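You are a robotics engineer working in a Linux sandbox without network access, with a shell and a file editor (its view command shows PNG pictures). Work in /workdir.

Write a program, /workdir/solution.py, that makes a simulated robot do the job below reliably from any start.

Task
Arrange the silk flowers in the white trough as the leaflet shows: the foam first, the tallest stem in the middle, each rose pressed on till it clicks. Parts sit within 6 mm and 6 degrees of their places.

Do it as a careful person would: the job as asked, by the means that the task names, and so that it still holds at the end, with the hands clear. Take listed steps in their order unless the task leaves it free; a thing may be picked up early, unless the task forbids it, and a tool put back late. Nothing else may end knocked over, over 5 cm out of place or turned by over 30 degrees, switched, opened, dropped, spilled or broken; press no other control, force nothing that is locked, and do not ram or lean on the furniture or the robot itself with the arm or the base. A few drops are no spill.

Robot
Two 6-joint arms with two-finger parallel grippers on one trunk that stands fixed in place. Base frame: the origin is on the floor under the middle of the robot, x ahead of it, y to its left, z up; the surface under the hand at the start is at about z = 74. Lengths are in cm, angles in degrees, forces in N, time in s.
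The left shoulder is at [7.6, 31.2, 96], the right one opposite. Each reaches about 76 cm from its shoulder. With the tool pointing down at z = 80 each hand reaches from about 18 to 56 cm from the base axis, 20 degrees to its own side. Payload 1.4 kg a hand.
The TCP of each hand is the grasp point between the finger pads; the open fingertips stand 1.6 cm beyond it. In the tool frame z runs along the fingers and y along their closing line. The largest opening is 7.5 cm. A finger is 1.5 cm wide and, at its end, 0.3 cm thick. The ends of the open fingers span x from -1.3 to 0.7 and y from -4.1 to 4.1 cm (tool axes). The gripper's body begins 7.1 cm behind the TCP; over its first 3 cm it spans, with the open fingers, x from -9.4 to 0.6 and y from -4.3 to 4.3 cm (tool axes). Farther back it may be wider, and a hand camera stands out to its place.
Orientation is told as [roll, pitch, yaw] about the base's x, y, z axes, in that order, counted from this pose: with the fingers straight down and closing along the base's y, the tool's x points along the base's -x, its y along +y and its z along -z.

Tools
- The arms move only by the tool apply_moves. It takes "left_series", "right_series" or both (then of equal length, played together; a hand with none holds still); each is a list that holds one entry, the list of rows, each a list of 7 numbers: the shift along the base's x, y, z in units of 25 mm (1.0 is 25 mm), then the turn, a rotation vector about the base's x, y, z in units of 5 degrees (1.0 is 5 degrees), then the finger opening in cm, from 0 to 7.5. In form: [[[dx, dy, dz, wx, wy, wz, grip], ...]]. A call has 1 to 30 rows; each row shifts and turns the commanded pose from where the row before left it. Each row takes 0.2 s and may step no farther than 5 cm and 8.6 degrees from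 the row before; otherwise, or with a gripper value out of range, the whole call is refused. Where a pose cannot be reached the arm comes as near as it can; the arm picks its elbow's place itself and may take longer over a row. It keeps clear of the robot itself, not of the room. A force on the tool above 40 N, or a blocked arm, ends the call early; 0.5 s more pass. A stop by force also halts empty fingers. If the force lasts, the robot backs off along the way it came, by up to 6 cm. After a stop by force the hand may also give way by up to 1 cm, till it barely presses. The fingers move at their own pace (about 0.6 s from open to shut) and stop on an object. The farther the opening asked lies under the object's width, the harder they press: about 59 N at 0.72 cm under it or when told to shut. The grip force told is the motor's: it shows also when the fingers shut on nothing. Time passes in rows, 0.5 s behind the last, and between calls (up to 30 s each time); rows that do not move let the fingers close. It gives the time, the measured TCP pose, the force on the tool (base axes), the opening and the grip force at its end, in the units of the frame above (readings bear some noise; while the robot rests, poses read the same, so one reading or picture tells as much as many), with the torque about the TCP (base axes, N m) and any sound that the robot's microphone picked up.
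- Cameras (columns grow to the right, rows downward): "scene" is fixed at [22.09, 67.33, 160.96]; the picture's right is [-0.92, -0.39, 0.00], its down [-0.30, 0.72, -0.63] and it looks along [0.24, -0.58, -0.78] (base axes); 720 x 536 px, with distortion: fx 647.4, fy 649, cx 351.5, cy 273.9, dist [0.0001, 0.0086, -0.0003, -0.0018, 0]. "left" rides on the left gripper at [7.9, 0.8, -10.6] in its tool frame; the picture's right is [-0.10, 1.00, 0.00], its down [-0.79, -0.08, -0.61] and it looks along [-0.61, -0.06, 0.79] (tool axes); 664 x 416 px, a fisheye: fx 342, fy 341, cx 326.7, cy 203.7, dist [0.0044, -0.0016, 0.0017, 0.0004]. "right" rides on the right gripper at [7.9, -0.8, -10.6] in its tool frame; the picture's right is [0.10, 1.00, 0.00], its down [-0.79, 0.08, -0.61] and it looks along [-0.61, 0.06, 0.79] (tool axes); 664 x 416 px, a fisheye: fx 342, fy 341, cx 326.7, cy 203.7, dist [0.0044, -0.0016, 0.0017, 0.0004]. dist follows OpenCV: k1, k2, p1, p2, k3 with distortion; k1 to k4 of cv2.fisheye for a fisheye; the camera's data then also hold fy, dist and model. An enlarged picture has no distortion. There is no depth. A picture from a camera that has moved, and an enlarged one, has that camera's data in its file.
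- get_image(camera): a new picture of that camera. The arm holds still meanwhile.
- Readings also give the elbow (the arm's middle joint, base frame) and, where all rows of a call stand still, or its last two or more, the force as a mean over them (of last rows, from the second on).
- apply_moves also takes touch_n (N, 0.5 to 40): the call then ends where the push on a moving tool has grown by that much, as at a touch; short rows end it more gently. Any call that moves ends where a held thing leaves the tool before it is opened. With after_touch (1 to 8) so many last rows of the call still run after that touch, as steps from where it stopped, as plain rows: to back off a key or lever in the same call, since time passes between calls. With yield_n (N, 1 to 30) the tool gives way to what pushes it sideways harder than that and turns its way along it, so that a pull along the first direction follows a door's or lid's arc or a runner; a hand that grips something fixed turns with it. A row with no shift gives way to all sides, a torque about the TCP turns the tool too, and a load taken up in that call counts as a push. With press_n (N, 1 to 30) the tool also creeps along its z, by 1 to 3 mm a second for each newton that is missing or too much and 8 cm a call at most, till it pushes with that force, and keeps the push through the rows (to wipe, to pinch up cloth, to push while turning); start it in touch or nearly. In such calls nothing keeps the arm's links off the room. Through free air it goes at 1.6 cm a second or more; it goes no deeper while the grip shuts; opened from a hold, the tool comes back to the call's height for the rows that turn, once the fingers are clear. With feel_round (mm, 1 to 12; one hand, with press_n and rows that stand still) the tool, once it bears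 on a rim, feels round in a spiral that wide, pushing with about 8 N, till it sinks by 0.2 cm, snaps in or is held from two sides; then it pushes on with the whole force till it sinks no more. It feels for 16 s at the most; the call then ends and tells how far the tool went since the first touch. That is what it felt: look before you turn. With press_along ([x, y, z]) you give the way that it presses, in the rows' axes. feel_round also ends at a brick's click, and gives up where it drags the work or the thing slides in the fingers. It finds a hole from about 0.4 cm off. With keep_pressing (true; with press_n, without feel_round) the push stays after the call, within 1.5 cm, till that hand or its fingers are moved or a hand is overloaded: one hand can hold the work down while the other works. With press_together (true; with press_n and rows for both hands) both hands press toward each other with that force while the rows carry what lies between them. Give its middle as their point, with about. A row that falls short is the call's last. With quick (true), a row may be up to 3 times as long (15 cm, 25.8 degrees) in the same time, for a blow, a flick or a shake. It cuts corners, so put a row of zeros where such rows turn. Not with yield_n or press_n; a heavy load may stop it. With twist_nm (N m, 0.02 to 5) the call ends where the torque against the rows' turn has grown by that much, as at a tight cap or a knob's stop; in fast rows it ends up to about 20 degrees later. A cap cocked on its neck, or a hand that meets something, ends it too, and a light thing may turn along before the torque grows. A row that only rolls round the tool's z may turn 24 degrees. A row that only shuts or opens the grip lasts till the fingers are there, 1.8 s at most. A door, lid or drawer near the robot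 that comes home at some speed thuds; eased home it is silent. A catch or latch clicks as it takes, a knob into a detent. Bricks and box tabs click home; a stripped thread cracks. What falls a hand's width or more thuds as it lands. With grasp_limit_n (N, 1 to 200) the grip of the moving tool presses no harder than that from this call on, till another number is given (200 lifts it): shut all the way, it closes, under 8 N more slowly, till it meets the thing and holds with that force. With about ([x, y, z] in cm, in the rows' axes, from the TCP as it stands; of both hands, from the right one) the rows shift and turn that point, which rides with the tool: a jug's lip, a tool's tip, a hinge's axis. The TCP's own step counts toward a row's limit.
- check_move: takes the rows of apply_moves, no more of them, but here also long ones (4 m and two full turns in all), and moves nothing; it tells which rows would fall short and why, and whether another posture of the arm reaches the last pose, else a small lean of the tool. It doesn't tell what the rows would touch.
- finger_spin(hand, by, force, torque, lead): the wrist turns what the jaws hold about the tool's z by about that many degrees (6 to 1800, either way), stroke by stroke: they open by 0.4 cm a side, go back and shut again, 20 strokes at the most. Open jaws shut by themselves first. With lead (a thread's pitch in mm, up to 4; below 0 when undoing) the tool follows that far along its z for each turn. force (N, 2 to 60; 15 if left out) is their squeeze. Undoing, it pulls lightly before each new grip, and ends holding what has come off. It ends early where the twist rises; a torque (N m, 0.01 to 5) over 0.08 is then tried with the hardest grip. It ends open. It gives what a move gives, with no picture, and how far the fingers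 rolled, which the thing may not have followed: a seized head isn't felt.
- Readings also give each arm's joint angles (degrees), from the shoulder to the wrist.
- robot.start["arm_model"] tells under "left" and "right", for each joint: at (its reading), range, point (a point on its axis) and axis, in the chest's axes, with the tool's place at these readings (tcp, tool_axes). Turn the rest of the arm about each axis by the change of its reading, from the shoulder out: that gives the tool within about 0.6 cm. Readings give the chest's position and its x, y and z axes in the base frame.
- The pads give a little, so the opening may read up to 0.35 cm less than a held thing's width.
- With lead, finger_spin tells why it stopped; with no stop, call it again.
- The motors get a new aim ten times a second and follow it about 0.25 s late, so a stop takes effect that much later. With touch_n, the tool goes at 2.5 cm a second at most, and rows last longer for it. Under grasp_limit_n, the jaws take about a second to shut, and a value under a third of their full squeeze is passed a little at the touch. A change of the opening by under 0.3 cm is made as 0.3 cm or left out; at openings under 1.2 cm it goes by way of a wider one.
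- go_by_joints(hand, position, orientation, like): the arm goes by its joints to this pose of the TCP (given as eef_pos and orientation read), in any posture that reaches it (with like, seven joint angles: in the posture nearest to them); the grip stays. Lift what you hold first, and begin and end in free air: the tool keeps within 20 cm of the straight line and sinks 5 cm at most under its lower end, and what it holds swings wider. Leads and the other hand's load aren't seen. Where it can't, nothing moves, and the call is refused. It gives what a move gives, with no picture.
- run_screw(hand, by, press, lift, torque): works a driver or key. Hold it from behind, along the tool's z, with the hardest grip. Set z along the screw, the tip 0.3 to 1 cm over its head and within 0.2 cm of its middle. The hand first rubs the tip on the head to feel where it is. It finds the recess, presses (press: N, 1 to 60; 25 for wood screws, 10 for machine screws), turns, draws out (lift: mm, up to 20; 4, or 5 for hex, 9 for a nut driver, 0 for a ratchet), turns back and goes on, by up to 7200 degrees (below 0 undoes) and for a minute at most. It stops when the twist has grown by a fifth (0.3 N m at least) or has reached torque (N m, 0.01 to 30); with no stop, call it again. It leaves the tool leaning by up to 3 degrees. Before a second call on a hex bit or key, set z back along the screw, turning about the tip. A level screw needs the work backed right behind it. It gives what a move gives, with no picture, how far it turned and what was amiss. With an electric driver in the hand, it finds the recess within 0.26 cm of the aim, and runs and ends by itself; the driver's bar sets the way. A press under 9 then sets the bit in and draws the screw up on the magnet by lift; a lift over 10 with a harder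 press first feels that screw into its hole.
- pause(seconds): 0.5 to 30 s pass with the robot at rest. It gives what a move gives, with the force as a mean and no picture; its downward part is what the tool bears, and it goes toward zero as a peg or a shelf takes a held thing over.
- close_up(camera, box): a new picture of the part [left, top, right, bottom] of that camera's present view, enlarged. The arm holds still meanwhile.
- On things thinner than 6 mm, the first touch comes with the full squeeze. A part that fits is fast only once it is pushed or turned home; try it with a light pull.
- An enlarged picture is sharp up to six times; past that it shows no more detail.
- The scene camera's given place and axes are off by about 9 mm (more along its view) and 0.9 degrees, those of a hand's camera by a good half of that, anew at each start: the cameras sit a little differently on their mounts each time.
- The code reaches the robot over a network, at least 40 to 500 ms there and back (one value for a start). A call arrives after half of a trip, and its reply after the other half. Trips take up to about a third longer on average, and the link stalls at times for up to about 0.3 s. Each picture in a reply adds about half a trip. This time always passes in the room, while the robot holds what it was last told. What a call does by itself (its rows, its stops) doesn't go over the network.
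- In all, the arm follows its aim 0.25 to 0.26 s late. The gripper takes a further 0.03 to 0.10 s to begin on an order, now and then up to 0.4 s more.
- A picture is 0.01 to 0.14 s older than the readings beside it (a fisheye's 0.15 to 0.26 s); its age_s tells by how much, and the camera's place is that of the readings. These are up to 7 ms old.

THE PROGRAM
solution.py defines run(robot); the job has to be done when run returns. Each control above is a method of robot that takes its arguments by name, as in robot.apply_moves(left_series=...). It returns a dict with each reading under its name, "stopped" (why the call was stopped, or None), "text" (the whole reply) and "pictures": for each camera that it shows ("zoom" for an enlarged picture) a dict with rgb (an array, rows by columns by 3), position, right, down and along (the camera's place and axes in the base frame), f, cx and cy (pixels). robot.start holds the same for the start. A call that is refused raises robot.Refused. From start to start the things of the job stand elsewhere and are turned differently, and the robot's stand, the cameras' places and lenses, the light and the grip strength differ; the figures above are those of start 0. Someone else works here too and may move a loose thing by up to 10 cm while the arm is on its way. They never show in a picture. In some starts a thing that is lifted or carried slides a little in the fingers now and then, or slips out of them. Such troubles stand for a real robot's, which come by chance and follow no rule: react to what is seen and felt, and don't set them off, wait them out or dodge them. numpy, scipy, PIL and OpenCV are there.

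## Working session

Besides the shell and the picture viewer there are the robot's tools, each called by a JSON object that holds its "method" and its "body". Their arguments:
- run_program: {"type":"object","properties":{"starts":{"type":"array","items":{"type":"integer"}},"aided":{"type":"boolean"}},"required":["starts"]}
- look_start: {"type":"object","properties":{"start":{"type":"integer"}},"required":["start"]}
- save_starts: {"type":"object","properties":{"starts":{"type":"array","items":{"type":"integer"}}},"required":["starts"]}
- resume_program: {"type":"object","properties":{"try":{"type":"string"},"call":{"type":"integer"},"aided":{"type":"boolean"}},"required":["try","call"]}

Start 0 reads:
time_s: 0.0
left_eef_pos: [24.93, 48.02, 97.75]
left_orientation: [0.7, -0.4, 0.1]
left_force: [1.2, 0.2, -0.2]
left_wrist_torque: [0.0, -0.04, -0.02]
left_width: 7.51
left_gripper_force: 0.1
left_joint angles: [-37.5, 4.3, 0.0, 100.6, 74.4, 90.4, -37.4]
left_elbow: [9.18, 32.41, 122.32]
right_eef_pos: [31.88, -10.36, 97.87]
right_orientation: [1.0, -0.6, 0.0]
right_force: [0.4, -0.3, -0.7]
right_wrist_torque: [0.02, 0.0, -0.01]
right_width: 7.51
right_gripper_force: 0.0
right_joint angles: [32.7, 18.7, 0.0, 82.9, 77.4, 89.5, 32.7]
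right_elbow: [14.81, -24.3, 121.0]
chest position: [0.0, -0.0, 95.98]
chest axes: [[1.0, 0.0, 0.0], [0.0, 1.0, 0.0], [0.0, 0.0, 1.0]]
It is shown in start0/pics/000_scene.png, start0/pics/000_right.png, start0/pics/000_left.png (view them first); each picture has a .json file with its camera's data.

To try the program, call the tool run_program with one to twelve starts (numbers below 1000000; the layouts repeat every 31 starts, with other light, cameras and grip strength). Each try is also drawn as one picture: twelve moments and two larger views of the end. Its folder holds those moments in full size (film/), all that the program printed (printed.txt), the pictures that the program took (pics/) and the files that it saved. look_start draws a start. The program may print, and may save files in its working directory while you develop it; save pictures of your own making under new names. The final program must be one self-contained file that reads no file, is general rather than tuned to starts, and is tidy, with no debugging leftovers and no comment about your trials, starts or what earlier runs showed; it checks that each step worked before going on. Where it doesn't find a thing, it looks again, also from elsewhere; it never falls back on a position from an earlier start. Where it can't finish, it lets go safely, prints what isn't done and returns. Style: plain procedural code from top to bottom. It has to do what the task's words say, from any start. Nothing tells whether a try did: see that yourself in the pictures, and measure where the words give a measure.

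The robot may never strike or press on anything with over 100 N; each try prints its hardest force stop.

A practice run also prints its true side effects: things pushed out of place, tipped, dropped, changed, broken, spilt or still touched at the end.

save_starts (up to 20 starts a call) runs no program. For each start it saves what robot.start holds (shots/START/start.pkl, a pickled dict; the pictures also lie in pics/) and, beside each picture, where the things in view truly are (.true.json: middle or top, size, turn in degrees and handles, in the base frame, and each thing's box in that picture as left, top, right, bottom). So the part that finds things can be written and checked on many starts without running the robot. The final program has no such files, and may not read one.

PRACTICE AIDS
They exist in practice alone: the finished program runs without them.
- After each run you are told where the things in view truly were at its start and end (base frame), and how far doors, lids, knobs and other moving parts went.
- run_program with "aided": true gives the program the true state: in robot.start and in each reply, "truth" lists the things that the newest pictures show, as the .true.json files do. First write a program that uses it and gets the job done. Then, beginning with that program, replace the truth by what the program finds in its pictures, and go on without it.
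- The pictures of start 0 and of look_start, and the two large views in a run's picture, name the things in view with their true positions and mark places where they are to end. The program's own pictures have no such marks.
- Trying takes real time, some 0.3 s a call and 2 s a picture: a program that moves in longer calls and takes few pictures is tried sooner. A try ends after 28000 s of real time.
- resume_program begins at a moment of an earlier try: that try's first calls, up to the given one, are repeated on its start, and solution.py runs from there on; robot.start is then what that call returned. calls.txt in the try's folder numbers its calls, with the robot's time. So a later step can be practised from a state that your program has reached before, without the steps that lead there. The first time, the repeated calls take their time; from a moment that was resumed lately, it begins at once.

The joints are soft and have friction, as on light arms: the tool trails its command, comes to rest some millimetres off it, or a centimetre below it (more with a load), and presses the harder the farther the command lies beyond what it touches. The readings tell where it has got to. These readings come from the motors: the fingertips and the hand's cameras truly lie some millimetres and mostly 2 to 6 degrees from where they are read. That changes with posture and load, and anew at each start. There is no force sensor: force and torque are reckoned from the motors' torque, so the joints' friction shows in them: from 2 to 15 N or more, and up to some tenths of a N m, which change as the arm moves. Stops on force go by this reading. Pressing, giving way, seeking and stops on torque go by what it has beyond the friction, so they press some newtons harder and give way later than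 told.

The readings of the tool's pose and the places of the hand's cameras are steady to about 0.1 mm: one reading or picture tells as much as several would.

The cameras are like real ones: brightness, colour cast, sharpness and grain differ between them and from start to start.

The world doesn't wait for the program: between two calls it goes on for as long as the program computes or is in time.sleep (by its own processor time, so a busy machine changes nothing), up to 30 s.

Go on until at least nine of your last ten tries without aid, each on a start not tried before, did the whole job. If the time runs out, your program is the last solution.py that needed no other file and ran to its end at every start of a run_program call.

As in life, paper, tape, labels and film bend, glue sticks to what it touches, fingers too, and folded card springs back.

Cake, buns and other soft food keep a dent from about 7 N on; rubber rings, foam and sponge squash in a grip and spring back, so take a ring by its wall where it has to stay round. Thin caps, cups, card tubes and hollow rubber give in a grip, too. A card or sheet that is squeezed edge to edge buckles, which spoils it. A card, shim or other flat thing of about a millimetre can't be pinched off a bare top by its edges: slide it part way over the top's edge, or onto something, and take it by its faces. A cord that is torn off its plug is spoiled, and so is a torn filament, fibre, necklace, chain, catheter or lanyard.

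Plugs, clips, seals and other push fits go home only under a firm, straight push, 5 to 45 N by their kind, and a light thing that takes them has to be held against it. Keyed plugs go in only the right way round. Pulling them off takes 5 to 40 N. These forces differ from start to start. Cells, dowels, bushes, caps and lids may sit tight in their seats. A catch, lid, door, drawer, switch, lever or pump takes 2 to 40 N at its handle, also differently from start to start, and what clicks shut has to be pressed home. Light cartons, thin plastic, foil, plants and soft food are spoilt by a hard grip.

```bash
cd /workdir; ls -laR . | head -50; cat start0/pics/*.json; nproc; free -g; python3 -c "import cv2, numpy, scipy; print(cv2.__version__, numpy.__version__, scipy.__version__)"
```

```text
.:
total 16
drwxr-xr-x  4 agent agent 4096 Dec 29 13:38 .
drwxr-xr-x 22 root  root  4096 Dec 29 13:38 ..
drwxr-xr-x  2 agent agent 4096 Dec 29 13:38 pics
drwxr-xr-x  3 agent agent 4096 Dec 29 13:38 start0

./pics:
total 8
drwxr-xr-x 2 agent agent 4096 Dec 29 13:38 .
drwxr-xr-x 4 agent agent 4096 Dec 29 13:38 ..

./start0:
total 12
drwxr-xr-x 3 agent agent 4096 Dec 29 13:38 .
drwxr-xr-x 4 agent agent 4096 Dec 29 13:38 ..
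drwxr-xr-x 2 agent agent 4096 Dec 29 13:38 pics

./start0/pics:
total 1340
drwxr-xr-x 2 agent agent   4096 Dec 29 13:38 .
drwxr-xr-x 3 agent agent   4096 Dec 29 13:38 ..
-rw-r--r-- 1 agent agent    273 Jan  1  1970 000_left.json
-rw-r--r-- 1 agent agent 408032 Jan  1  1970 000_left.png
-rw-r--r-- 1 agent agent    271 Jan  1  1970 000_right.json
-rw-r--r-- 1 agent agent 425283 Jan  1  1970 000_right.png
-rw-r--r-- 1 agent agent    274 Jan  1  1970 000_scene.json
-rw-r--r-- 1 agent agent 512868 Jan  1  1970 000_scene.png
{"position": [16.89, 48.64, 108.33], "right": [0.0946, 0.9954, 0.0141], "down": [0.7841, -0.0833, 0.6149], "along": [0.6133, -0.0471, -0.7884], "f": 342.0, "cx": 326.7, "cy": 203.7, "fy": 341.0, "dist": [0.0044, -0.0016, 0.0017, 0.0004], "model": "fisheye", "age_s": 0.197}{"position": [23.79, -11.25, 108.4], "right": [-0.0989, 0.9949, 0.0166], "down": [0.7816, 0.0674, 0.6201], "along": [0.6158, 0.0743, -0.7843], "f": 342.0, "cx": 326.7, "cy": 203.7, "fy": 341.0, "dist": [0.0044, -0.0016, 0.0017, 0.0004], "model": "fisheye", "age_s": 0.23}{"position": [22.09, 67.33, 160.96], "right": [-0.9219, -0.3874, 0.0], "down": [-0.3013, 0.717, -0.6286], "along": [0.2435, -0.5795, -0.7777], "f": 647.4, "cx": 351.5, "cy": 273.9, "fy": 649.0, "dist": [0.0001, 0.0086, -0.0003, -0.0018, 0], "model": "radial", "age_s": 0.06}2
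               total        used        free      shared  buff/cache   available
Mem:               3           0           3           0           0           3
Swap:              0           0           0
4.12.0 2.3.5 1.16.1
```

View /workdir/start0/pics/000_scene.png

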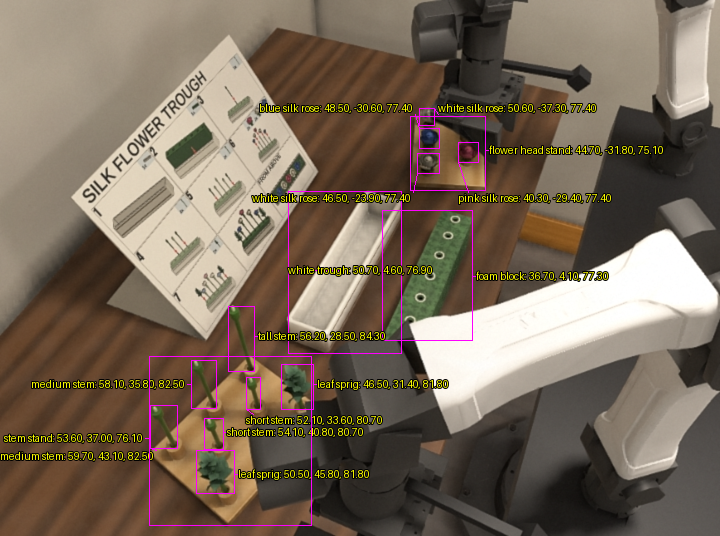

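View /workdir/start0/pics/000_right.png

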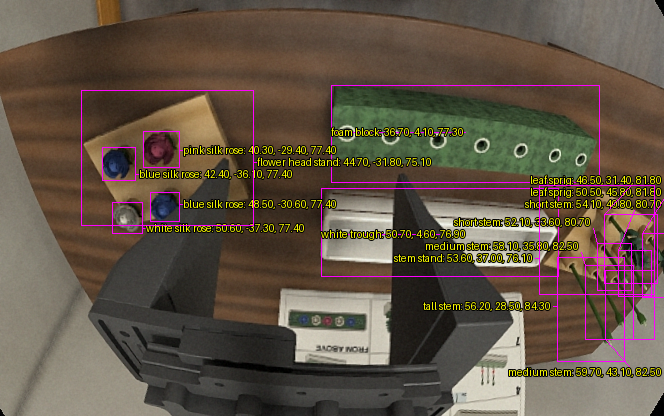

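View /workdir/start0/pics/000_left.png

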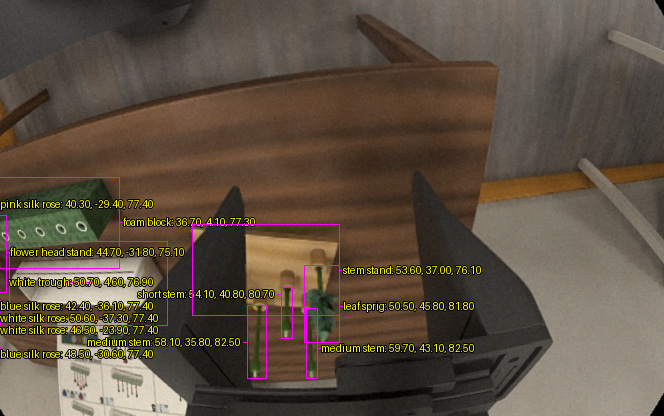

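{"method": "save_starts", "body": {"starts": [0,1,2,3,4,5,6,7,8,9,10,11,12,13,14,15]}}

```text
shots/0: start.pkl, pics/000_scene.true.json, pics/000_right.true.json, pics/000_left.true.json
shots/1: start.pkl, pics/000_scene.true.json, pics/000_right.true.json, pics/000_left.true.json
shots/2: start.pkl, pics/000_scene.true.json, pics/000_right.true.json, pics/000_left.true.json
shots/3: start.pkl, pics/000_scene.true.json, pics/000_right.true.json, pics/000_left.true.json
shots/4: start.pkl, pics/000_scene.true.json, pics/000_right.true.json, pics/000_left.true.json
shots/5: start.pkl, pics/000_scene.true.json, pics/000_right.true.json, pics/000_left.true.json
shots/6: start.pkl, pics/000_scene.true.json, pics/000_right.true.json, pics/000_left.true.json
shots/7: start.pkl, pics/000_scene.true.json, pics/000_right.true.json, pics/000_left.true.json
shots/8: start.pkl, pics/000_scene.true.json, pics/000_right.true.json, pics/000_left.true.json
shots/9: start.pkl, pics/000_scene.true.json, pics/000_right.true.json, pics/000_left.true.json
shots/10: start.pkl, pics/000_scene.true.json, pics/000_right.true.json, pics/000_left.true.json
shots/11: start.pkl, pics/000_scene.true.json, pics/000_right.true.json, pics/000_left.true.json
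shots/12: start.pkl, pics/000_scene.true.json, pics/000_right.true.json, pics/000_left.true.json
shots/13: start.pkl, pics/000_scene.true.json, pics/000_right.true.json, pics/000_left.true.json
shots/14: start.pkl, pics/000_scene.true.json, pics/000_right.true.json, pics/000_left.true.json
shots/15: start.pkl, pics/000_scene.true.json, pics/000_right.true.json, pics/000_left.true.json
```

{"method": "look_start", "body": {"start": 1}}

```text
time_s: 0.0
left_eef_pos: [24.32, 48.96, 97.85]
left_orientation: [0.7, 0.2, 0.0]
left_force: [0.9, 0.1, -0.6]
left_wrist_torque: [0.03, 0.03, -0.01]
left_width: 7.5
left_gripper_force: 0.0
left_joint angles: [-39.4, 4.9, 0.0, 99.9, 74.9, 90.7, -39.4]
left_elbow: [9.28, 32.7, 122.29]
right_eef_pos: [27.71, -43.95, 97.59]
right_orientation: [-1.3, 0.3, -0.2]
right_force: [-0.6, -0.2, -1.1]
right_wrist_torque: [-0.01, 0.01, -0.01]
right_width: 7.5
right_gripper_force: 0.0
right_joint angles: [-27.4, 4.9, 0.0, 100.5, 74.3, 91.3, -27.2]
right_elbow: [9.79, -32.0, 122.29]
chest position: [-0.01, 0.0, 96.01]
chest axes: [[1.0, 0.0, 0.0], [0.0, 1.0, 0.0], [0.0, 0.0, 1.0]]
pictures: runs/002_start1/pics/000_scene.png, runs/002_start1/pics/000_right.png, runs/002_start1/pics/000_left.png
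```

```bash
cd /workdir; ls shots/0 shots/0/pics; cat shots/0/pics/000_scene.true.json; python3 -c "
import pickle
d=pickle.load(open('shots/0/start.pkl','rb'))
for k,v in d.items():
    if k=='pictures':
        for c,p in v.items(): print(c,{a:(b if a!='rgb' else b.shape) for a,b in p.items()})
    else: print(k,repr(v))
"
```

```text
shots/0:
pics
start.pkl

shots/0/pics:
000_left.json
000_left.png
000_left.true.json
000_right.json
000_right.png
000_right.true.json
000_scene.json
000_scene.png
000_scene.true.json
{"time_s": 0.0, "things": [{"name": "white trough", "centre": [50.7, 4.6, 76.9], "size": [30.8, 7.0, 5.8], "yaw": -91.0, "tilt": 0, "foot_top_z": [74.0, 79.7], "box": [288, 191, 401, 353]}, {"name": "foam block", "centre": [36.7, 4.1, 77.3], "size": [29.2, 5.4, 6.6], "yaw": -90.0, "tilt": 0, "foot_top_z": [74.0, 80.6], "box": [382, 210, 472, 340]}, {"name": "short stem", "centre": [54.1, 40.8, 80.7], "size": [1.4, 1.4, 10.7], "yaw": -105.0, "tilt": 0, "foot_top_z": [75.3, 86.0], "box": [204, 418, 223, 449]}, {"name": "medium stem", "centre": [59.7, 43.1, 82.5], "size": [1.4, 1.4, 14.3], "yaw": -106.0, "tilt": 2, "foot_top_z": [75.3, 89.6], "box": [150, 405, 177, 448]}, {"name": "tall stem", "centre": [56.2, 28.5, 84.3], "size": [1.4, 1.4, 17.9], "yaw": -106.0, "tilt": 2, "foot_top_z": [75.3, 93.2], "box": [228, 306, 254, 371]}, {"name": "medium stem", "centre": [58.1, 35.8, 82.5], "size": [1.4, 1.4, 14.3], "yaw": -106.0, "tilt": 2, "foot_top_z": [75.3, 89.6], "box": [191, 360, 216, 408]}, {"name": "short stem", "centre": [52.1, 33.6, 80.7], "size": [1.4, 1.4, 10.7], "yaw": -105.0, "tilt": 0, "foot_top_z": [75.3, 86.0], "box": [246, 377, 260, 409]}, {"name": "leaf sprig", "centre": [50.5, 45.8, 81.8], "size": [3.2, 3.0, 12.8], "yaw": -105.0, "tilt": 2, "foot_top_z":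 [75.3, 88.2], "box": [196, 450, 234, 493]}, {"name": "leaf sprig", "centre": [46.5, 31.4, 81.8], "size": [3.2, 3.0, 12.8], "yaw": -105.0, "tilt": 2, "foot_top_z": [75.3, 88.2], "box": [281, 364, 313, 409]}, {"name": "blue silk rose", "centre": [42.4, -36.1, 77.4], "size": [3.9, 3.9, 4.1], "yaw": -73.0, "tilt": 0, "foot_top_z": [75.3, 79.4]}, {"name": "white silk rose", "centre": [50.6, -37.3, 77.4], "size": [3.9, 3.9, 4.1], "yaw": -73.0, "tilt": 0, "foot_top_z": [75.3, 79.4], "box": [419, 108, 434, 125]}, {"name": "pink silk rose", "centre": [40.3, -29.4, 77.4], "size": [3.9, 3.9, 4.1], "yaw": -73.0, "tilt": 0, "foot_top_z": [75.3, 79.4], "box": [458, 142, 478, 162]}, {"name": "white silk rose", "centre": [46.5, -23.9, 77.4], "size": [3.9, 3.9, 4.1], "yaw": -73.0, "tilt": 0, "foot_top_z": [75.3, 79.4], "box": [417, 153, 439, 173]}, {"name": "blue silk rose", "centre": [48.5, -30.6, 77.4], "size": [3.9, 3.9, 4.1], "yaw": -73.0, "tilt": 0, "foot_top_z": [75.3, 79.4], "box": [419, 128, 439, 148]}, {"name": "flower head stand", "centre": [44.7, -31.8, 75.1], "size": [20.0, 14.0, 2.2], "yaw": -73.0, "tilt": 0, "foot_top_z": [74.0, 76.1], "box": [410, 116, 485, 190]}, {"name": "stem stand", "centre": [53.6, 37.0, 76.1], "size": [20.0, 15.6, 4.2], "yaw": -105.0, "tilt": 0, "foot_top_z": [74.0, 78.1], "box": [149, 356, 311, 525]}]}stopped None
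text 'time_s: 0.0\nleft_eef_pos: [24.93, 48.02, 97.75]\nleft_orientation: [0.7, -0.4, 0.1]\nleft_force: [1.2, 0.2, -0.2]\nleft_wrist_torque: [0.0, -0.04, -0.02]\nleft_width: 7.51\nleft_gripper_force: 0.1\nleft_joint angles: [-37.5, 4.3, 0.0, 100.6, 74.4, 90.4, -37.4]\nleft_elbow: [9.18, 32.41, 122.32]\nright_eef_pos: [31.88, -10.36, 97.87]\nright_orientation: [1.0, -0.6, 0.0]\nright_force: [0.4, -0.3, -0.7]\nright_wrist_torque: [0.02, 0.0, -0.01]\nright_width: 7.51\nright_gripper_force: 0.0\nright_joint angles: [32.7, 18.7, 0.0, 82.9, 77.4, 89.5, 32.7]\nright_elbow: [14.81, -24.3, 121.0]\nchest position: [0.0, -0.0, 95.98]\nchest axes: [[1.0, 0.0, 0.0], [0.0, 1.0, 0.0], [0.0, 0.0, 1.0]]'
time_s 0.0
left_eef_pos [24.93, 48.02, 97.75]
left_orientation [0.7, -0.4, 0.1]
left_force [1.2, 0.2, -0.2]
left_wrist_torque [0.0, -0.04, -0.02]
left_width 7.51
left_gripper_force 0.1
left_joint angles [-37.5, 4.3, 0.0, 100.6, 74.4, 90.4, -37.4]
left_elbow [9.18, 32.41, 122.32]
right_eef_pos [31.88, -10.36, 97.87]
right_orientation [1.0, -0.6, 0.0]
right_force [0.4, -0.3, -0.7]
right_wrist_torque [0.02, 0.0, -0.01]
right_width 7.51
right_gripper_force 0.0
right_joint angles [32.7, 18.7, 0.0, 82.9, 77.4, 89.5, 32.7]
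right_elbow [14.81, -24.3, 121.0]
chest position [0.0, -0.0, 95.98]
chest axes [[1.0, 0.0, 0.0], [0.0, 1.0, 0.0], [0.0, 0.0, 1.0]]
scene {'position': array([ 22.09,  67.33, 160.96]), 'right': array([-0.9219, -0.3874,  0.    ]), 'down': array([-0.3013,  0.717 , -0.6286]), 'along': array([ 0.2435, -0.5795, -0.7777]), 'f': 647.4, 'cx': 351.5, 'cy': 273.9, 'fy': 649.0, 'dist': array([ 0.0001,  0.0086, -0.0003, -0.0018,  0.    ]), 'model': 'radial', 'age_s': 0.06, 'rgb': (536, 720, 3)}
right {'position': array([ 23.79, -11.25, 108.4 ]), 'right': array([-0.0989,  0.9949,  0.0166]), 'down': array([0.7816, 0.0674, 0.6201]), 'along': array([ 0.6158,  0.0743, -0.7843]), 'f': 342.0, 'cx': 326.7, 'cy': 203.7, 'fy': 341.0, 'dist': array([ 0.0044, -0.0016,  0.0017,  0.0004]), 'model': 'fisheye', 'age_s': 0.23, 'rgb': (416, 664, 3)}
left {'position': array([ 16.89,  48.64, 108.33]), 'right': array([0.0946, 0.9954, 0.0141]), 'down': array([ 0.7841, -0.0833,  0.6149]), 'along': array([ 0.6133, -0.0471, -0.7884]), 'f': 342.0, 'cx': 326.7, 'cy': 203.7, 'fy': 341.0, 'dist': array([ 0.0044, -0.0016,  0.0017,  0.0004]), 'model': 'fisheye', 'age_s': 0.197, 'rgb': (416, 664, 3)}
arm_model {'left': {'at': [-37.5, 4.28, 0.0, 100.61, 74.36, 90.37, -37.37], 'range': [[-148.0, 173.0], [-88.0, 118.0], [0.0, 0.0], [2.0, 175.0], [-88.0, 88.0], [2.0, 178.0], [-118.0, 118.0]], 'point': [[6.0, 30.0, -4.09], [7.59, 31.22, 0.0], [7.59, 31.22, 0.0], [9.15, 32.41, 26.33], [29.16, 47.77, 25.83], [32.37, 50.23, 18.48], [29.26, 47.87, 14.9]], 'axis': [[0.0, 0.0, -1.0], [-0.6088, 0.7933, 0.0], [0.0, 0.0, 0.0], [-0.6088, 0.7933, 0.0], [-0.6088, 0.7933, 0.0], [0.7933, 0.6087, 0.0131], [-0.0064, -0.0131, 0.9999]], 'slides': [False, False, False, False, False, False, False], 'tcp': [24.94, 48.04, 1.77], 'tool_axes':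 [[-1.0, -0.0023, -0.0065], [-0.0023, 0.9999, 0.0131], [0.0064, 0.0131, -0.9999]]}, 'right': {'at': [32.75, 18.7, 0.0, 82.89, 77.39, 89.49, 32.7], 'range': [[-148.0, 173.0], [-88.0, 118.0], [0.0, 0.0], [2.0, 175.0], [-88.0, 88.0], [2.0, 178.0], [-118.0, 118.0]], 'point': [[6.0, -30.0, -4.09], [7.68, -28.92, 0.0], [7.68, -28.92, 0.0], [14.8, -24.34, 25.01], [36.0, -10.7, 25.96], [39.43, -8.5, 18.63], [36.15, -10.57, 15.03]], 'axis': [[0.0, 0.0, 1.0], [-0.5409, 0.8411, 0.0], [0.0, 0.0, 0.0], [-0.5409, 0.8411, 0.0], [-0.5409, 0.8411, 0.0], [-0.8409, -0.5409, -0.0178], [0.0101, 0.0171, -0.9998]], 'slides': [False, False, False, False, False, False, False], 'tcp': [31.88, -10.35, 1.89], 'tool_axes': [[-1.0, -0.0008, -0.0101], [-0.001, 0.9999, 0.0171], [0.0101, 0.0171, -0.9998]]}}
```

View /workdir/runs/002_start1/pics/000_scene.png

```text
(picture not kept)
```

{"method": "save_starts", "body": {"starts": [16,17,18,19,20]}}

```text
shots/16: start.pkl, pics/000_scene.true.json, pics/000_right.true.json, pics/000_left.true.json
shots/17: start.pkl, pics/000_scene.true.json, pics/000_right.true.json, pics/000_left.true.json
shots/18: start.pkl, pics/000_scene.true.json, pics/000_right.true.json, pics/000_left.true.json
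shots/19: start.pkl, pics/000_scene.true.json, pics/000_right.true.json, pics/000_left.true.json
shots/20: start.pkl, pics/000_scene.true.json, pics/000_right.true.json, pics/000_left.true.json
```

```bash
cd /workdir; mkdir -p tmp; cat > tmp/mont.py <<'E'
import pickle,cv2,numpy as np,json,sys
ims=[]
for s in range(16):
    d=pickle.load(open(f'shots/{s}/start.pkl','rb'))
    im=d['pictures']['scene']['rgb'][:,:,::-1].copy()
    p=d['pictures']['scene']
    print(s,im.shape,p['position'],p['f'],d['left_eef_pos'],d['right_eef_pos'],d['chest position'],d['pictures']['left']['f'])
    im=cv2.resize(im,(600,446))
    cv2.putText(im,str(s),(10,30),0,1,(0,255,255),2)
    ims.append(im)
for k in range(2):
    cv2.imwrite(f'tmp/m{k}.png',np.vstack([np.hstack(ims[k*9+i*3:k*9+i*3+3]+[np.zeros_like(ims[0])]*(3-len(ims[k*9+i*3:k*9+i*3+3]))) for i in range(3)]))
for s in range(21):
    T={}
    for c in ['scene','left','right']:
        for t in json.load(open(f'shots/{s}/pics/000_{c}.true.json'))['things']:
            T[(t['name'],tuple(t['centre']))]=t
    print(s,'; '.join(f"{t['name']} {t['centre']} {t['size']} y{t['yaw']}" for t in T.values() if 'stand' in t['name'] or 'foam' in t['name'] or 'trough' in t['name']))
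    print('    ',sorted(t['name'] for t in T.values() if 'rose' in t['name']), [(t['name'],t['size'][2],t['tilt']) for t in T.values() if 'stem' in t['name'] or 'sprig' in t['name']])
E
python3 tmp/mont.py
```

```text
0 (536, 720, 3) [ 22.09  67.33 160.96] 647.4 [24.93, 48.02, 97.75] [31.88, -10.36, 97.87] [0.0, -0.0, 95.98] 342.0
1 (536, 720, 3) [ -1.71 -38.99 168.13] 497.2 [24.32, 48.96, 97.85] [27.71, -43.95, 97.59] [-0.01, 0.0, 96.01] 342.0
2 (536, 720, 3) [ -8.07 123.86 204.67] 736.0 [25.1, 47.84, 97.76] [25.86, -8.95, 102.62] [-0.0, -0.0, 95.99] 342.0
3 (536, 720, 3) [ 15.14 -11.67 182.85] 606.0 [24.38, 48.78, 97.77] [31.77, -10.07, 97.89] [-0.01, 0.01, 95.99] 342.0
4 (536, 720, 3) [  8.78 -74.8  190.54] 674.4 [24.49, 48.2, 97.78] [31.53, -10.72, 97.9] [-0.0, 0.0, 96.02] 342.0
5 (536, 720, 3) [ 21.75  -2.47 185.03] 559.8 [24.59, 48.43, 97.69] [27.46, -44.13, 97.64] [0.01, 0.0, 95.99] 342.0
6 (536, 720, 3) [  3.04 -74.71 191.11] 663.3 [24.65, 48.14, 97.76] [31.24, -11.78, 97.9] [0.0, -0.0, 95.99] 342.0
7 (536, 720, 3) [ 17.78  15.07 185.37] 552.0 [24.68, 48.67, 97.85] [27.45, -44.41, 97.67] [0.0, 0.01, 96.01] 342.0
8 (536, 720, 3) [ -1.63 -37.49 167.66] 499.8 [24.57, 48.1, 97.77] [27.68, -44.1, 97.72] [0.01, 0.0, 96.01] 342.0
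9 (536, 720, 3) [ 21.65  -3.35 184.42] 539.7 [24.59, 47.92, 102.9] [27.56, -44.74, 97.77] [0.02, -0.02, 96.0] 342.0
10 (536, 720, 3) [  6.64 -27.37 213.86] 736.0 [24.44, 48.39, 97.77] [31.92, -10.05, 97.88] [-0.01, 0.01, 96.0] 342.0
11 (536, 720, 3) [ 23.49  67.93 163.89] 669.6 [24.71, 48.13, 97.72] [31.32, -12.22, 97.85] [-0.0, -0.01, 96.0] 342.0
12 (536, 720, 3) [-22.79 113.98 206.47] 736.0 [24.49, 48.4, 97.77] [27.46, -44.15, 97.62] [-0.01, -0.02, 95.99] 342.0
13 (536, 720, 3) [ -4.32 -11.74 211.96] 736.0 [24.55, 48.17, 102.61] [32.08, -9.59, 97.89] [-0.01, 0.01, 96.0] 342.0
14 (536, 720, 3) [ 19.95 -11.33 183.9 ] 636.7 [25.0, 47.95, 97.73] [31.19, -12.1, 97.87] [-0.01, -0.0, 96.02] 342.0
15 (536, 720, 3) [ 11.09 -10.29 183.79] 507.6 [24.86, 48.22, 101.64] [27.18, -44.46, 100.56] [-0.01, -0.01, 95.99] 342.0
0 white trough [50.7, 4.6, 76.9] [30.8, 7.0, 5.8] y-91.0; foam block [36.7, 4.1, 77.3] [29.2, 5.4, 6.6] y-90.0; flower head stand [44.7, -31.8, 75.1] [20.0, 14.0, 2.2] y-73.0; stem stand [53.6, 37.0, 76.1] [20.0, 15.6, 4.2] y-105.0
     ['blue silk rose', 'blue silk rose', 'pink silk rose', 'white silk rose', 'white silk rose'] [('short stem', 10.7, 0), ('medium stem', 14.3, 2), ('tall stem', 17.9, 2), ('medium stem', 14.3, 2), ('short stem', 10.7, 0), ('leaf sprig', 12.8, 2), ('leaf sprig', 12.8, 2), ('stem stand', 4.2, 0)]
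1 white trough [49.7, 4.1, 76.9] [30.8, 7.0, 5.8] y-90.0; foam block [36.5, 6.8, 77.3] [29.2, 5.4, 6.6] y-94.0; stem stand [48.8, 39.9, 76.1] [20.0, 15.6, 4.2] y-68.0; flower head stand [52.1, -30.6, 75.1] [20.0, 14.0, 2.2] y-106.0
     ['blue silk rose', 'blue silk rose', 'pink silk rose', 'white silk rose', 'white silk rose'] [('short stem', 10.7, 0), ('medium stem', 14.3, 2), ('tall stem', 17.9, 2), ('medium stem', 14.3, 2), ('short stem', 10.7, 0), ('leaf sprig', 12.8, 2), ('leaf sprig', 12.8, 2), ('stem stand', 4.2, 0)]
2 white trough [49.2, 3.1, 76.9] [30.8, 7.0, 5.8] y-73.0; foam block [36.7, 4.1, 77.3] [29.2, 5.4, 6.6] y-90.0; stem stand [52.3, 35.3, 76.1] [20.0, 15.6, 4.2] y-80.0; flower head stand [53.3, -31.4, 75.1] [20.0, 14.0, 2.2] y-115.0
     ['blue silk rose', 'blue silk rose', 'pink silk rose', 'white silk rose', 'white silk rose'] [('short stem', 10.7, 0), ('medium stem', 14.3, 2), ('tall stem', 17.9, 2), ('medium stem', 14.3, 2), ('short stem', 10.7, 0), ('leaf sprig', 12.8, 2), ('leaf sprig', 12.8, 2), ('stem stand', 4.2, 0)]
3 white trough [49.7, 4.1, 76.9] [30.8, 7.0, 5.8] y-90.0; foam block [36.7, 4.1, 77.3] [29.2, 5.4, 6.6] y-90.0; flower head stand [45.5, -28.7, 75.1] [20.0, 14.0, 2.2] y-116.0; stem stand [45.0, 36.1, 76.1] [20.0, 15.6, 4.2] y-70.0
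     ['blue silk rose', 'blue silk rose', 'pink silk rose', 'white silk rose', 'white silk rose'] [('short stem', 10.7, 0), ('medium stem', 14.3, 2), ('tall stem', 17.9, 2), ('medium stem', 14.3, 2), ('short stem', 10.7, 0), ('leaf sprig', 12.8, 2), ('leaf sprig', 12.8, 2), ('stem stand', 4.2, 0)]
4 white trough [49.7, 4.1, 76.9] [30.8, 7.0, 5.8] y-90.0; foam block [37.5, -0.4, 77.3] [29.2, 5.4, 6.6] y-92.0; stem stand [46.7, 38.8, 76.1] [20.0, 15.6, 4.2] y-95.0; flower head stand [48.1, -32.0, 75.1] [20.0, 14.0, 2.2] y-66.0
     ['blue silk rose', 'blue silk rose', 'pink silk rose', 'white silk rose', 'white silk rose'] [('short stem', 10.7, 0), ('medium stem', 14.3, 2), ('tall stem', 17.9, 2), ('medium stem', 14.3, 2), ('short stem', 10.7, 0), ('leaf sprig', 12.8, 2), ('leaf sprig', 12.8, 2), ('stem stand', 4.2, 0)]
5 white trough [49.1, 4.4, 76.9] [30.8, 7.0, 5.8] y-74.0; foam block [36.7, 4.1, 77.3] [29.2, 5.4, 6.6] y-90.0; flower head stand [51.7, -29.0, 75.1] [20.0, 14.0, 2.2] y-68.0; stem stand [50.8, 37.3, 76.1] [20.0, 15.6, 4.2] y-109.0
     ['blue silk rose', 'blue silk rose', 'pink silk rose', 'white silk rose', 'white silk rose'] [('short stem', 10.7, 0), ('medium stem', 14.3, 2), ('tall stem', 17.9, 2), ('medium stem', 14.3, 2), ('short stem', 10.7, 0), ('leaf sprig', 12.8, 2), ('leaf sprig', 12.8, 2), ('stem stand', 4.2, 0)]
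6 white trough [50.4, 4.6, 76.9] [30.8, 7.0, 5.8] y-92.0; foam block [36.8, -6.3, 77.3] [29.2, 5.4, 6.6] y-96.0; flower head stand [44.4, -32.0, 75.1] [20.0, 14.0, 2.2] y-118.0; stem stand [52.8, 37.6, 76.1] [20.0, 15.6, 4.2] y-109.0
     ['blue silk rose', 'blue silk rose', 'pink silk rose', 'white silk rose', 'white silk rose'] [('short stem', 10.7, 0), ('medium stem', 14.3, 2), ('tall stem', 17.9, 2), ('medium stem', 14.3, 2), ('short stem', 10.7, 0), ('leaf sprig', 12.8, 2), ('leaf sprig', 12.8, 2), ('stem stand', 4.2, 0)]
7 white trough [49.7, 4.1, 76.9] [30.8, 7.0, 5.8] y-90.0; foam block [36.6, 3.1, 77.3] [29.2, 5.4, 6.6] y-90.0; stem stand [48.0, 35.3, 76.1] [20.0, 15.6, 4.2] y-100.0; flower head stand [58.2, -27.5, 75.1] [20.0, 14.0, 2.2] y-70.0
     ['blue silk rose', 'blue silk rose', 'pink silk rose', 'white silk rose', 'white silk rose'] [('short stem', 10.7, 0), ('medium stem', 14.3, 2), ('tall stem', 17.9, 2), ('medium stem', 14.3, 2), ('short stem', 10.7, 0), ('leaf sprig', 12.8, 2), ('leaf sprig', 12.8, 2), ('stem stand', 4.2, 0)]
8 white trough [49.7, 4.1, 76.9] [30.8, 7.0, 5.8] y-90.0; foam block [36.9, 1.7, 77.3] [29.2, 5.4, 6.6] y-94.0; stem stand [51.6, 36.7, 76.1] [20.0, 15.6, 4.2] y-64.0; flower head stand [53.5, -29.6, 75.1] [20.0, 14.0, 2.2] y-121.0
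     ['blue silk rose', 'blue silk rose', 'pink silk rose', 'white silk rose', 'white silk rose'] [('short stem', 10.7, 0), ('medium stem', 14.3, 2), ('tall stem', 17.9, 2), ('medium stem', 14.3, 2), ('short stem', 10.7, 0), ('leaf sprig', 12.8, 2), ('leaf sprig', 12.8, 2), ('stem stand', 4.2, 0)]
9 white trough [49.7, 4.1, 76.9] [30.8, 7.0, 5.8] y-90.0; foam block [36.8, 2.0, 77.3] [29.2, 5.4, 6.6] y-93.0; flower head stand [51.6, -30.6, 75.1] [20.0, 14.0, 2.2] y-64.0; stem stand [51.5, 36.0, 76.1] [20.0, 15.6, 4.2] y-92.0
     ['blue silk rose', 'blue silk rose', 'pink silk rose', 'white silk rose', 'white silk rose'] [('short stem', 10.7, 0), ('medium stem', 14.3, 2), ('tall stem', 17.9, 2), ('medium stem', 14.3, 2), ('short stem', 10.7, 0), ('leaf sprig', 12.8, 2), ('leaf sprig', 12.8, 2), ('stem stand', 4.2, 0)]
10 white trough [49.7, 4.1, 76.9] [30.8, 7.0, 5.8] y-90.0; foam block [36.7, 4.1, 77.3] [29.2, 5.4, 6.6] y-90.0; flower head stand [50.1, -27.9, 75.1] [20.0, 14.0, 2.2] y-118.0; stem stand [51.2, 36.7, 76.1] [20.0, 15.6, 4.2] y-94.0
     ['blue silk rose', 'blue silk rose', 'pink silk rose', 'white silk rose', 'white silk rose'] [('short stem', 10.7, 0), ('medium stem', 14.3, 2), ('tall stem', 17.9, 2), ('medium stem', 14.3, 2), ('short stem', 10.7, 0), ('leaf sprig', 12.8, 2), ('leaf sprig', 12.8, 2), ('stem stand', 4.2, 0)]
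11 white trough [49.7, 4.1, 76.9] [30.8, 7.0, 5.8] y-90.0; foam block [36.7, 5.6, 77.3] [29.2, 5.4, 6.6] y-93.0; flower head stand [49.2, -30.5, 75.1] [20.0, 14.0, 2.2] y-99.0; stem stand [55.2, 38.1, 76.1] [20.0, 15.6, 4.2] y-84.0
     ['blue silk rose', 'blue silk rose', 'pink silk rose', 'white silk rose', 'white silk rose'] [('short stem', 10.7, 0), ('medium stem', 14.3, 2), ('tall stem', 17.9, 2), ('medium stem', 14.3, 2), ('short stem', 10.7, 0), ('leaf sprig', 12.8, 2), ('leaf sprig', 12.8, 2), ('stem stand', 4.2, 0)]
12 white trough [49.7, 4.1, 76.9] [30.8, 7.0, 5.8] y-90.0; foam block [36.7, 5.4, 77.3] [29.2, 5.4, 6.6] y-86.0; stem stand [50.1, 40.6, 76.1] [20.0, 15.6, 4.2] y-122.0; flower head stand [54.4, -31.0, 75.1] [20.0, 14.0, 2.2] y-98.0
     ['blue silk rose', 'blue silk rose', 'pink silk rose', 'white silk rose', 'white silk rose'] [('short stem', 10.7, 0), ('medium stem', 14.3, 2), ('tall stem', 17.9, 2), ('medium stem', 14.3, 2), ('short stem', 10.7, 0), ('leaf sprig', 12.8, 2), ('leaf sprig', 12.8, 2), ('stem stand', 4.2, 0)]
13 white trough [49.7, 4.1, 76.9] [30.8, 7.0, 5.8] y-90.0; foam block [36.8, 3.3, 77.3] [29.2, 5.4, 6.6] y-94.0; flower head stand [53.8, -26.3, 75.1] [20.0, 14.0, 2.2] y-106.0; stem stand [55.2, 34.3, 76.1] [20.0, 15.6, 4.2] y-106.0
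     ['blue silk rose', 'blue silk rose', 'pink silk rose', 'white silk rose', 'white silk rose'] [('short stem', 10.7, 0), ('medium stem', 14.3, 2), ('tall stem', 17.9, 2), ('medium stem', 14.3, 2), ('short stem', 10.7, 0), ('leaf sprig', 12.8, 2), ('leaf sprig', 12.8, 2), ('stem stand', 4.2, 0)]
14 white trough [49.7, 4.1, 76.9] [30.8, 7.0, 5.8] y-90.0; foam block [38.3, -1.8, 77.3] [29.2, 5.4, 6.6] y-86.0; flower head stand [52.3, -30.4, 75.1] [20.0, 14.0, 2.2] y-84.0; stem stand [54.7, 34.8, 76.1] [20.0, 15.6, 4.2] y-106.0
     ['blue silk rose', 'blue silk rose', 'pink silk rose', 'white silk rose', 'white silk rose'] [('short stem', 10.7, 0), ('medium stem', 14.3, 2), ('tall stem', 17.9, 2), ('medium stem', 14.3, 2), ('short stem', 10.7, 0), ('leaf sprig', 12.8, 2), ('leaf sprig', 12.8, 2), ('stem stand', 4.2, 0)]
15 white trough [49.7, 4.1, 76.9] [30.8, 7.0, 5.8] y-90.0; foam block [36.6, 6.0, 77.3] [29.2, 5.4, 6.6] y-89.0; flower head stand [49.7, -31.6, 75.1] [20.0, 14.0, 2.2] y-118.0; stem stand [53.1, 37.9, 76.1] [20.0, 15.6, 4.2] y-103.0
     ['blue silk rose', 'blue silk rose', 'pink silk rose', 'white silk rose', 'white silk rose'] [('short stem', 10.7, 0), ('medium stem', 14.3, 2), ('tall stem', 17.9, 2), ('medium stem', 14.3, 2), ('short stem', 10.7, 0), ('leaf sprig', 12.8, 2), ('leaf sprig', 12.8, 2), ('stem stand', 4.2, 0)]
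16 white trough [49.7, 4.1, 76.9] [30.8, 7.0, 5.8] y-90.0; foam block [36.3, 2.2, 77.3] [29.2, 5.4, 6.6] y-88.0; flower head stand [45.5, -30.7, 75.1] [20.0, 14.0, 2.2] y-120.0; stem stand [52.3, 39.5, 76.1] [20.0, 15.6, 4.2] y-91.0
     ['blue silk rose', 'blue silk rose', 'pink silk rose', 'white silk rose', 'white silk rose'] [('short stem', 10.7, 0), ('medium stem', 14.3, 2), ('tall stem', 17.9, 2), ('medium stem', 14.3, 2), ('short stem', 10.7, 0), ('leaf sprig', 12.8, 2), ('leaf sprig', 12.8, 2), ('stem stand', 4.2, 0)]
17 white trough [49.7, 4.1, 76.9] [30.8, 7.0, 5.8] y-90.0; foam block [36.9, 7.4, 77.3] [29.2, 5.4, 6.6] y-86.0; stem stand [49.3, 37.9, 76.1] [20.0, 15.6, 4.2] y-104.0; flower head stand [55.8, -28.9, 75.1] [20.0, 14.0, 2.2] y-111.0
     ['blue silk rose', 'blue silk rose', 'pink silk rose', 'white silk rose', 'white silk rose'] [('short stem', 10.7, 0), ('medium stem', 14.3, 2), ('tall stem', 17.9, 2), ('medium stem', 14.3, 2), ('short stem', 10.7, 0), ('leaf sprig', 12.8, 2), ('leaf sprig', 12.8, 2), ('stem stand', 4.2, 0)]
18 white trough [49.7, 4.1, 76.9] [30.8, 7.0, 5.8] y-90.0; foam block [36.7, 4.1, 77.3] [29.2, 5.4, 6.6] y-90.0; flower head stand [48.9, -29.2, 75.1] [20.0, 14.0, 2.2] y-92.0; stem stand [53.5, 37.3, 76.1] [20.0, 15.6, 4.2] y-102.0
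     ['blue silk rose', 'blue silk rose', 'pink silk rose', 'white silk rose', 'white silk rose'] [('short stem', 10.7, 0), ('medium stem', 14.3, 2), ('tall stem', 17.9, 2), ('medium stem', 14.3, 2), ('short stem', 10.7, 0), ('leaf sprig', 12.8, 2), ('leaf sprig', 12.8, 2), ('stem stand', 4.2, 0)]
19 white trough [49.7, 4.1, 76.9] [30.8, 7.0, 5.8] y-90.0; foam block [37.5, -2.8, 77.3] [29.2, 5.4, 6.6] y-91.0; stem stand [47.0, 40.2, 76.1] [20.0, 15.6, 4.2] y-84.0; flower head stand [54.8, -30.2, 75.1] [20.0, 14.0, 2.2] y-85.0
     ['blue silk rose', 'blue silk rose', 'pink silk rose', 'white silk rose', 'white silk rose'] [('short stem', 10.7, 0), ('medium stem', 14.3, 2), ('tall stem', 17.9, 2), ('medium stem', 14.3, 2), ('short stem', 10.7, 0), ('leaf sprig', 12.8, 2), ('leaf sprig', 12.8, 2), ('stem stand', 4.2, 0)]
20 white trough [47.5, 3.2, 76.9] [30.8, 7.0, 5.8] y-102.0; foam block [36.7, 4.1, 77.3] [29.2, 5.4, 6.6] y-90.0; flower head stand [47.0, -30.8, 75.1] [20.0, 14.0, 2.2] y-96.0; stem stand [51.7, 40.4, 76.1] [20.0, 15.6, 4.2] y-108.0
     ['blue silk rose', 'blue silk rose', 'pink silk rose', 'white silk rose', 'white silk rose'] [('short stem', 10.7, 0), ('medium stem', 14.3, 2), ('tall stem', 17.9, 2), ('medium stem', 14.3, 2), ('short stem', 10.7, 0), ('leaf sprig', 12.8, 2), ('leaf sprig', 12.8, 2), ('stem stand', 4.2, 0)]
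```

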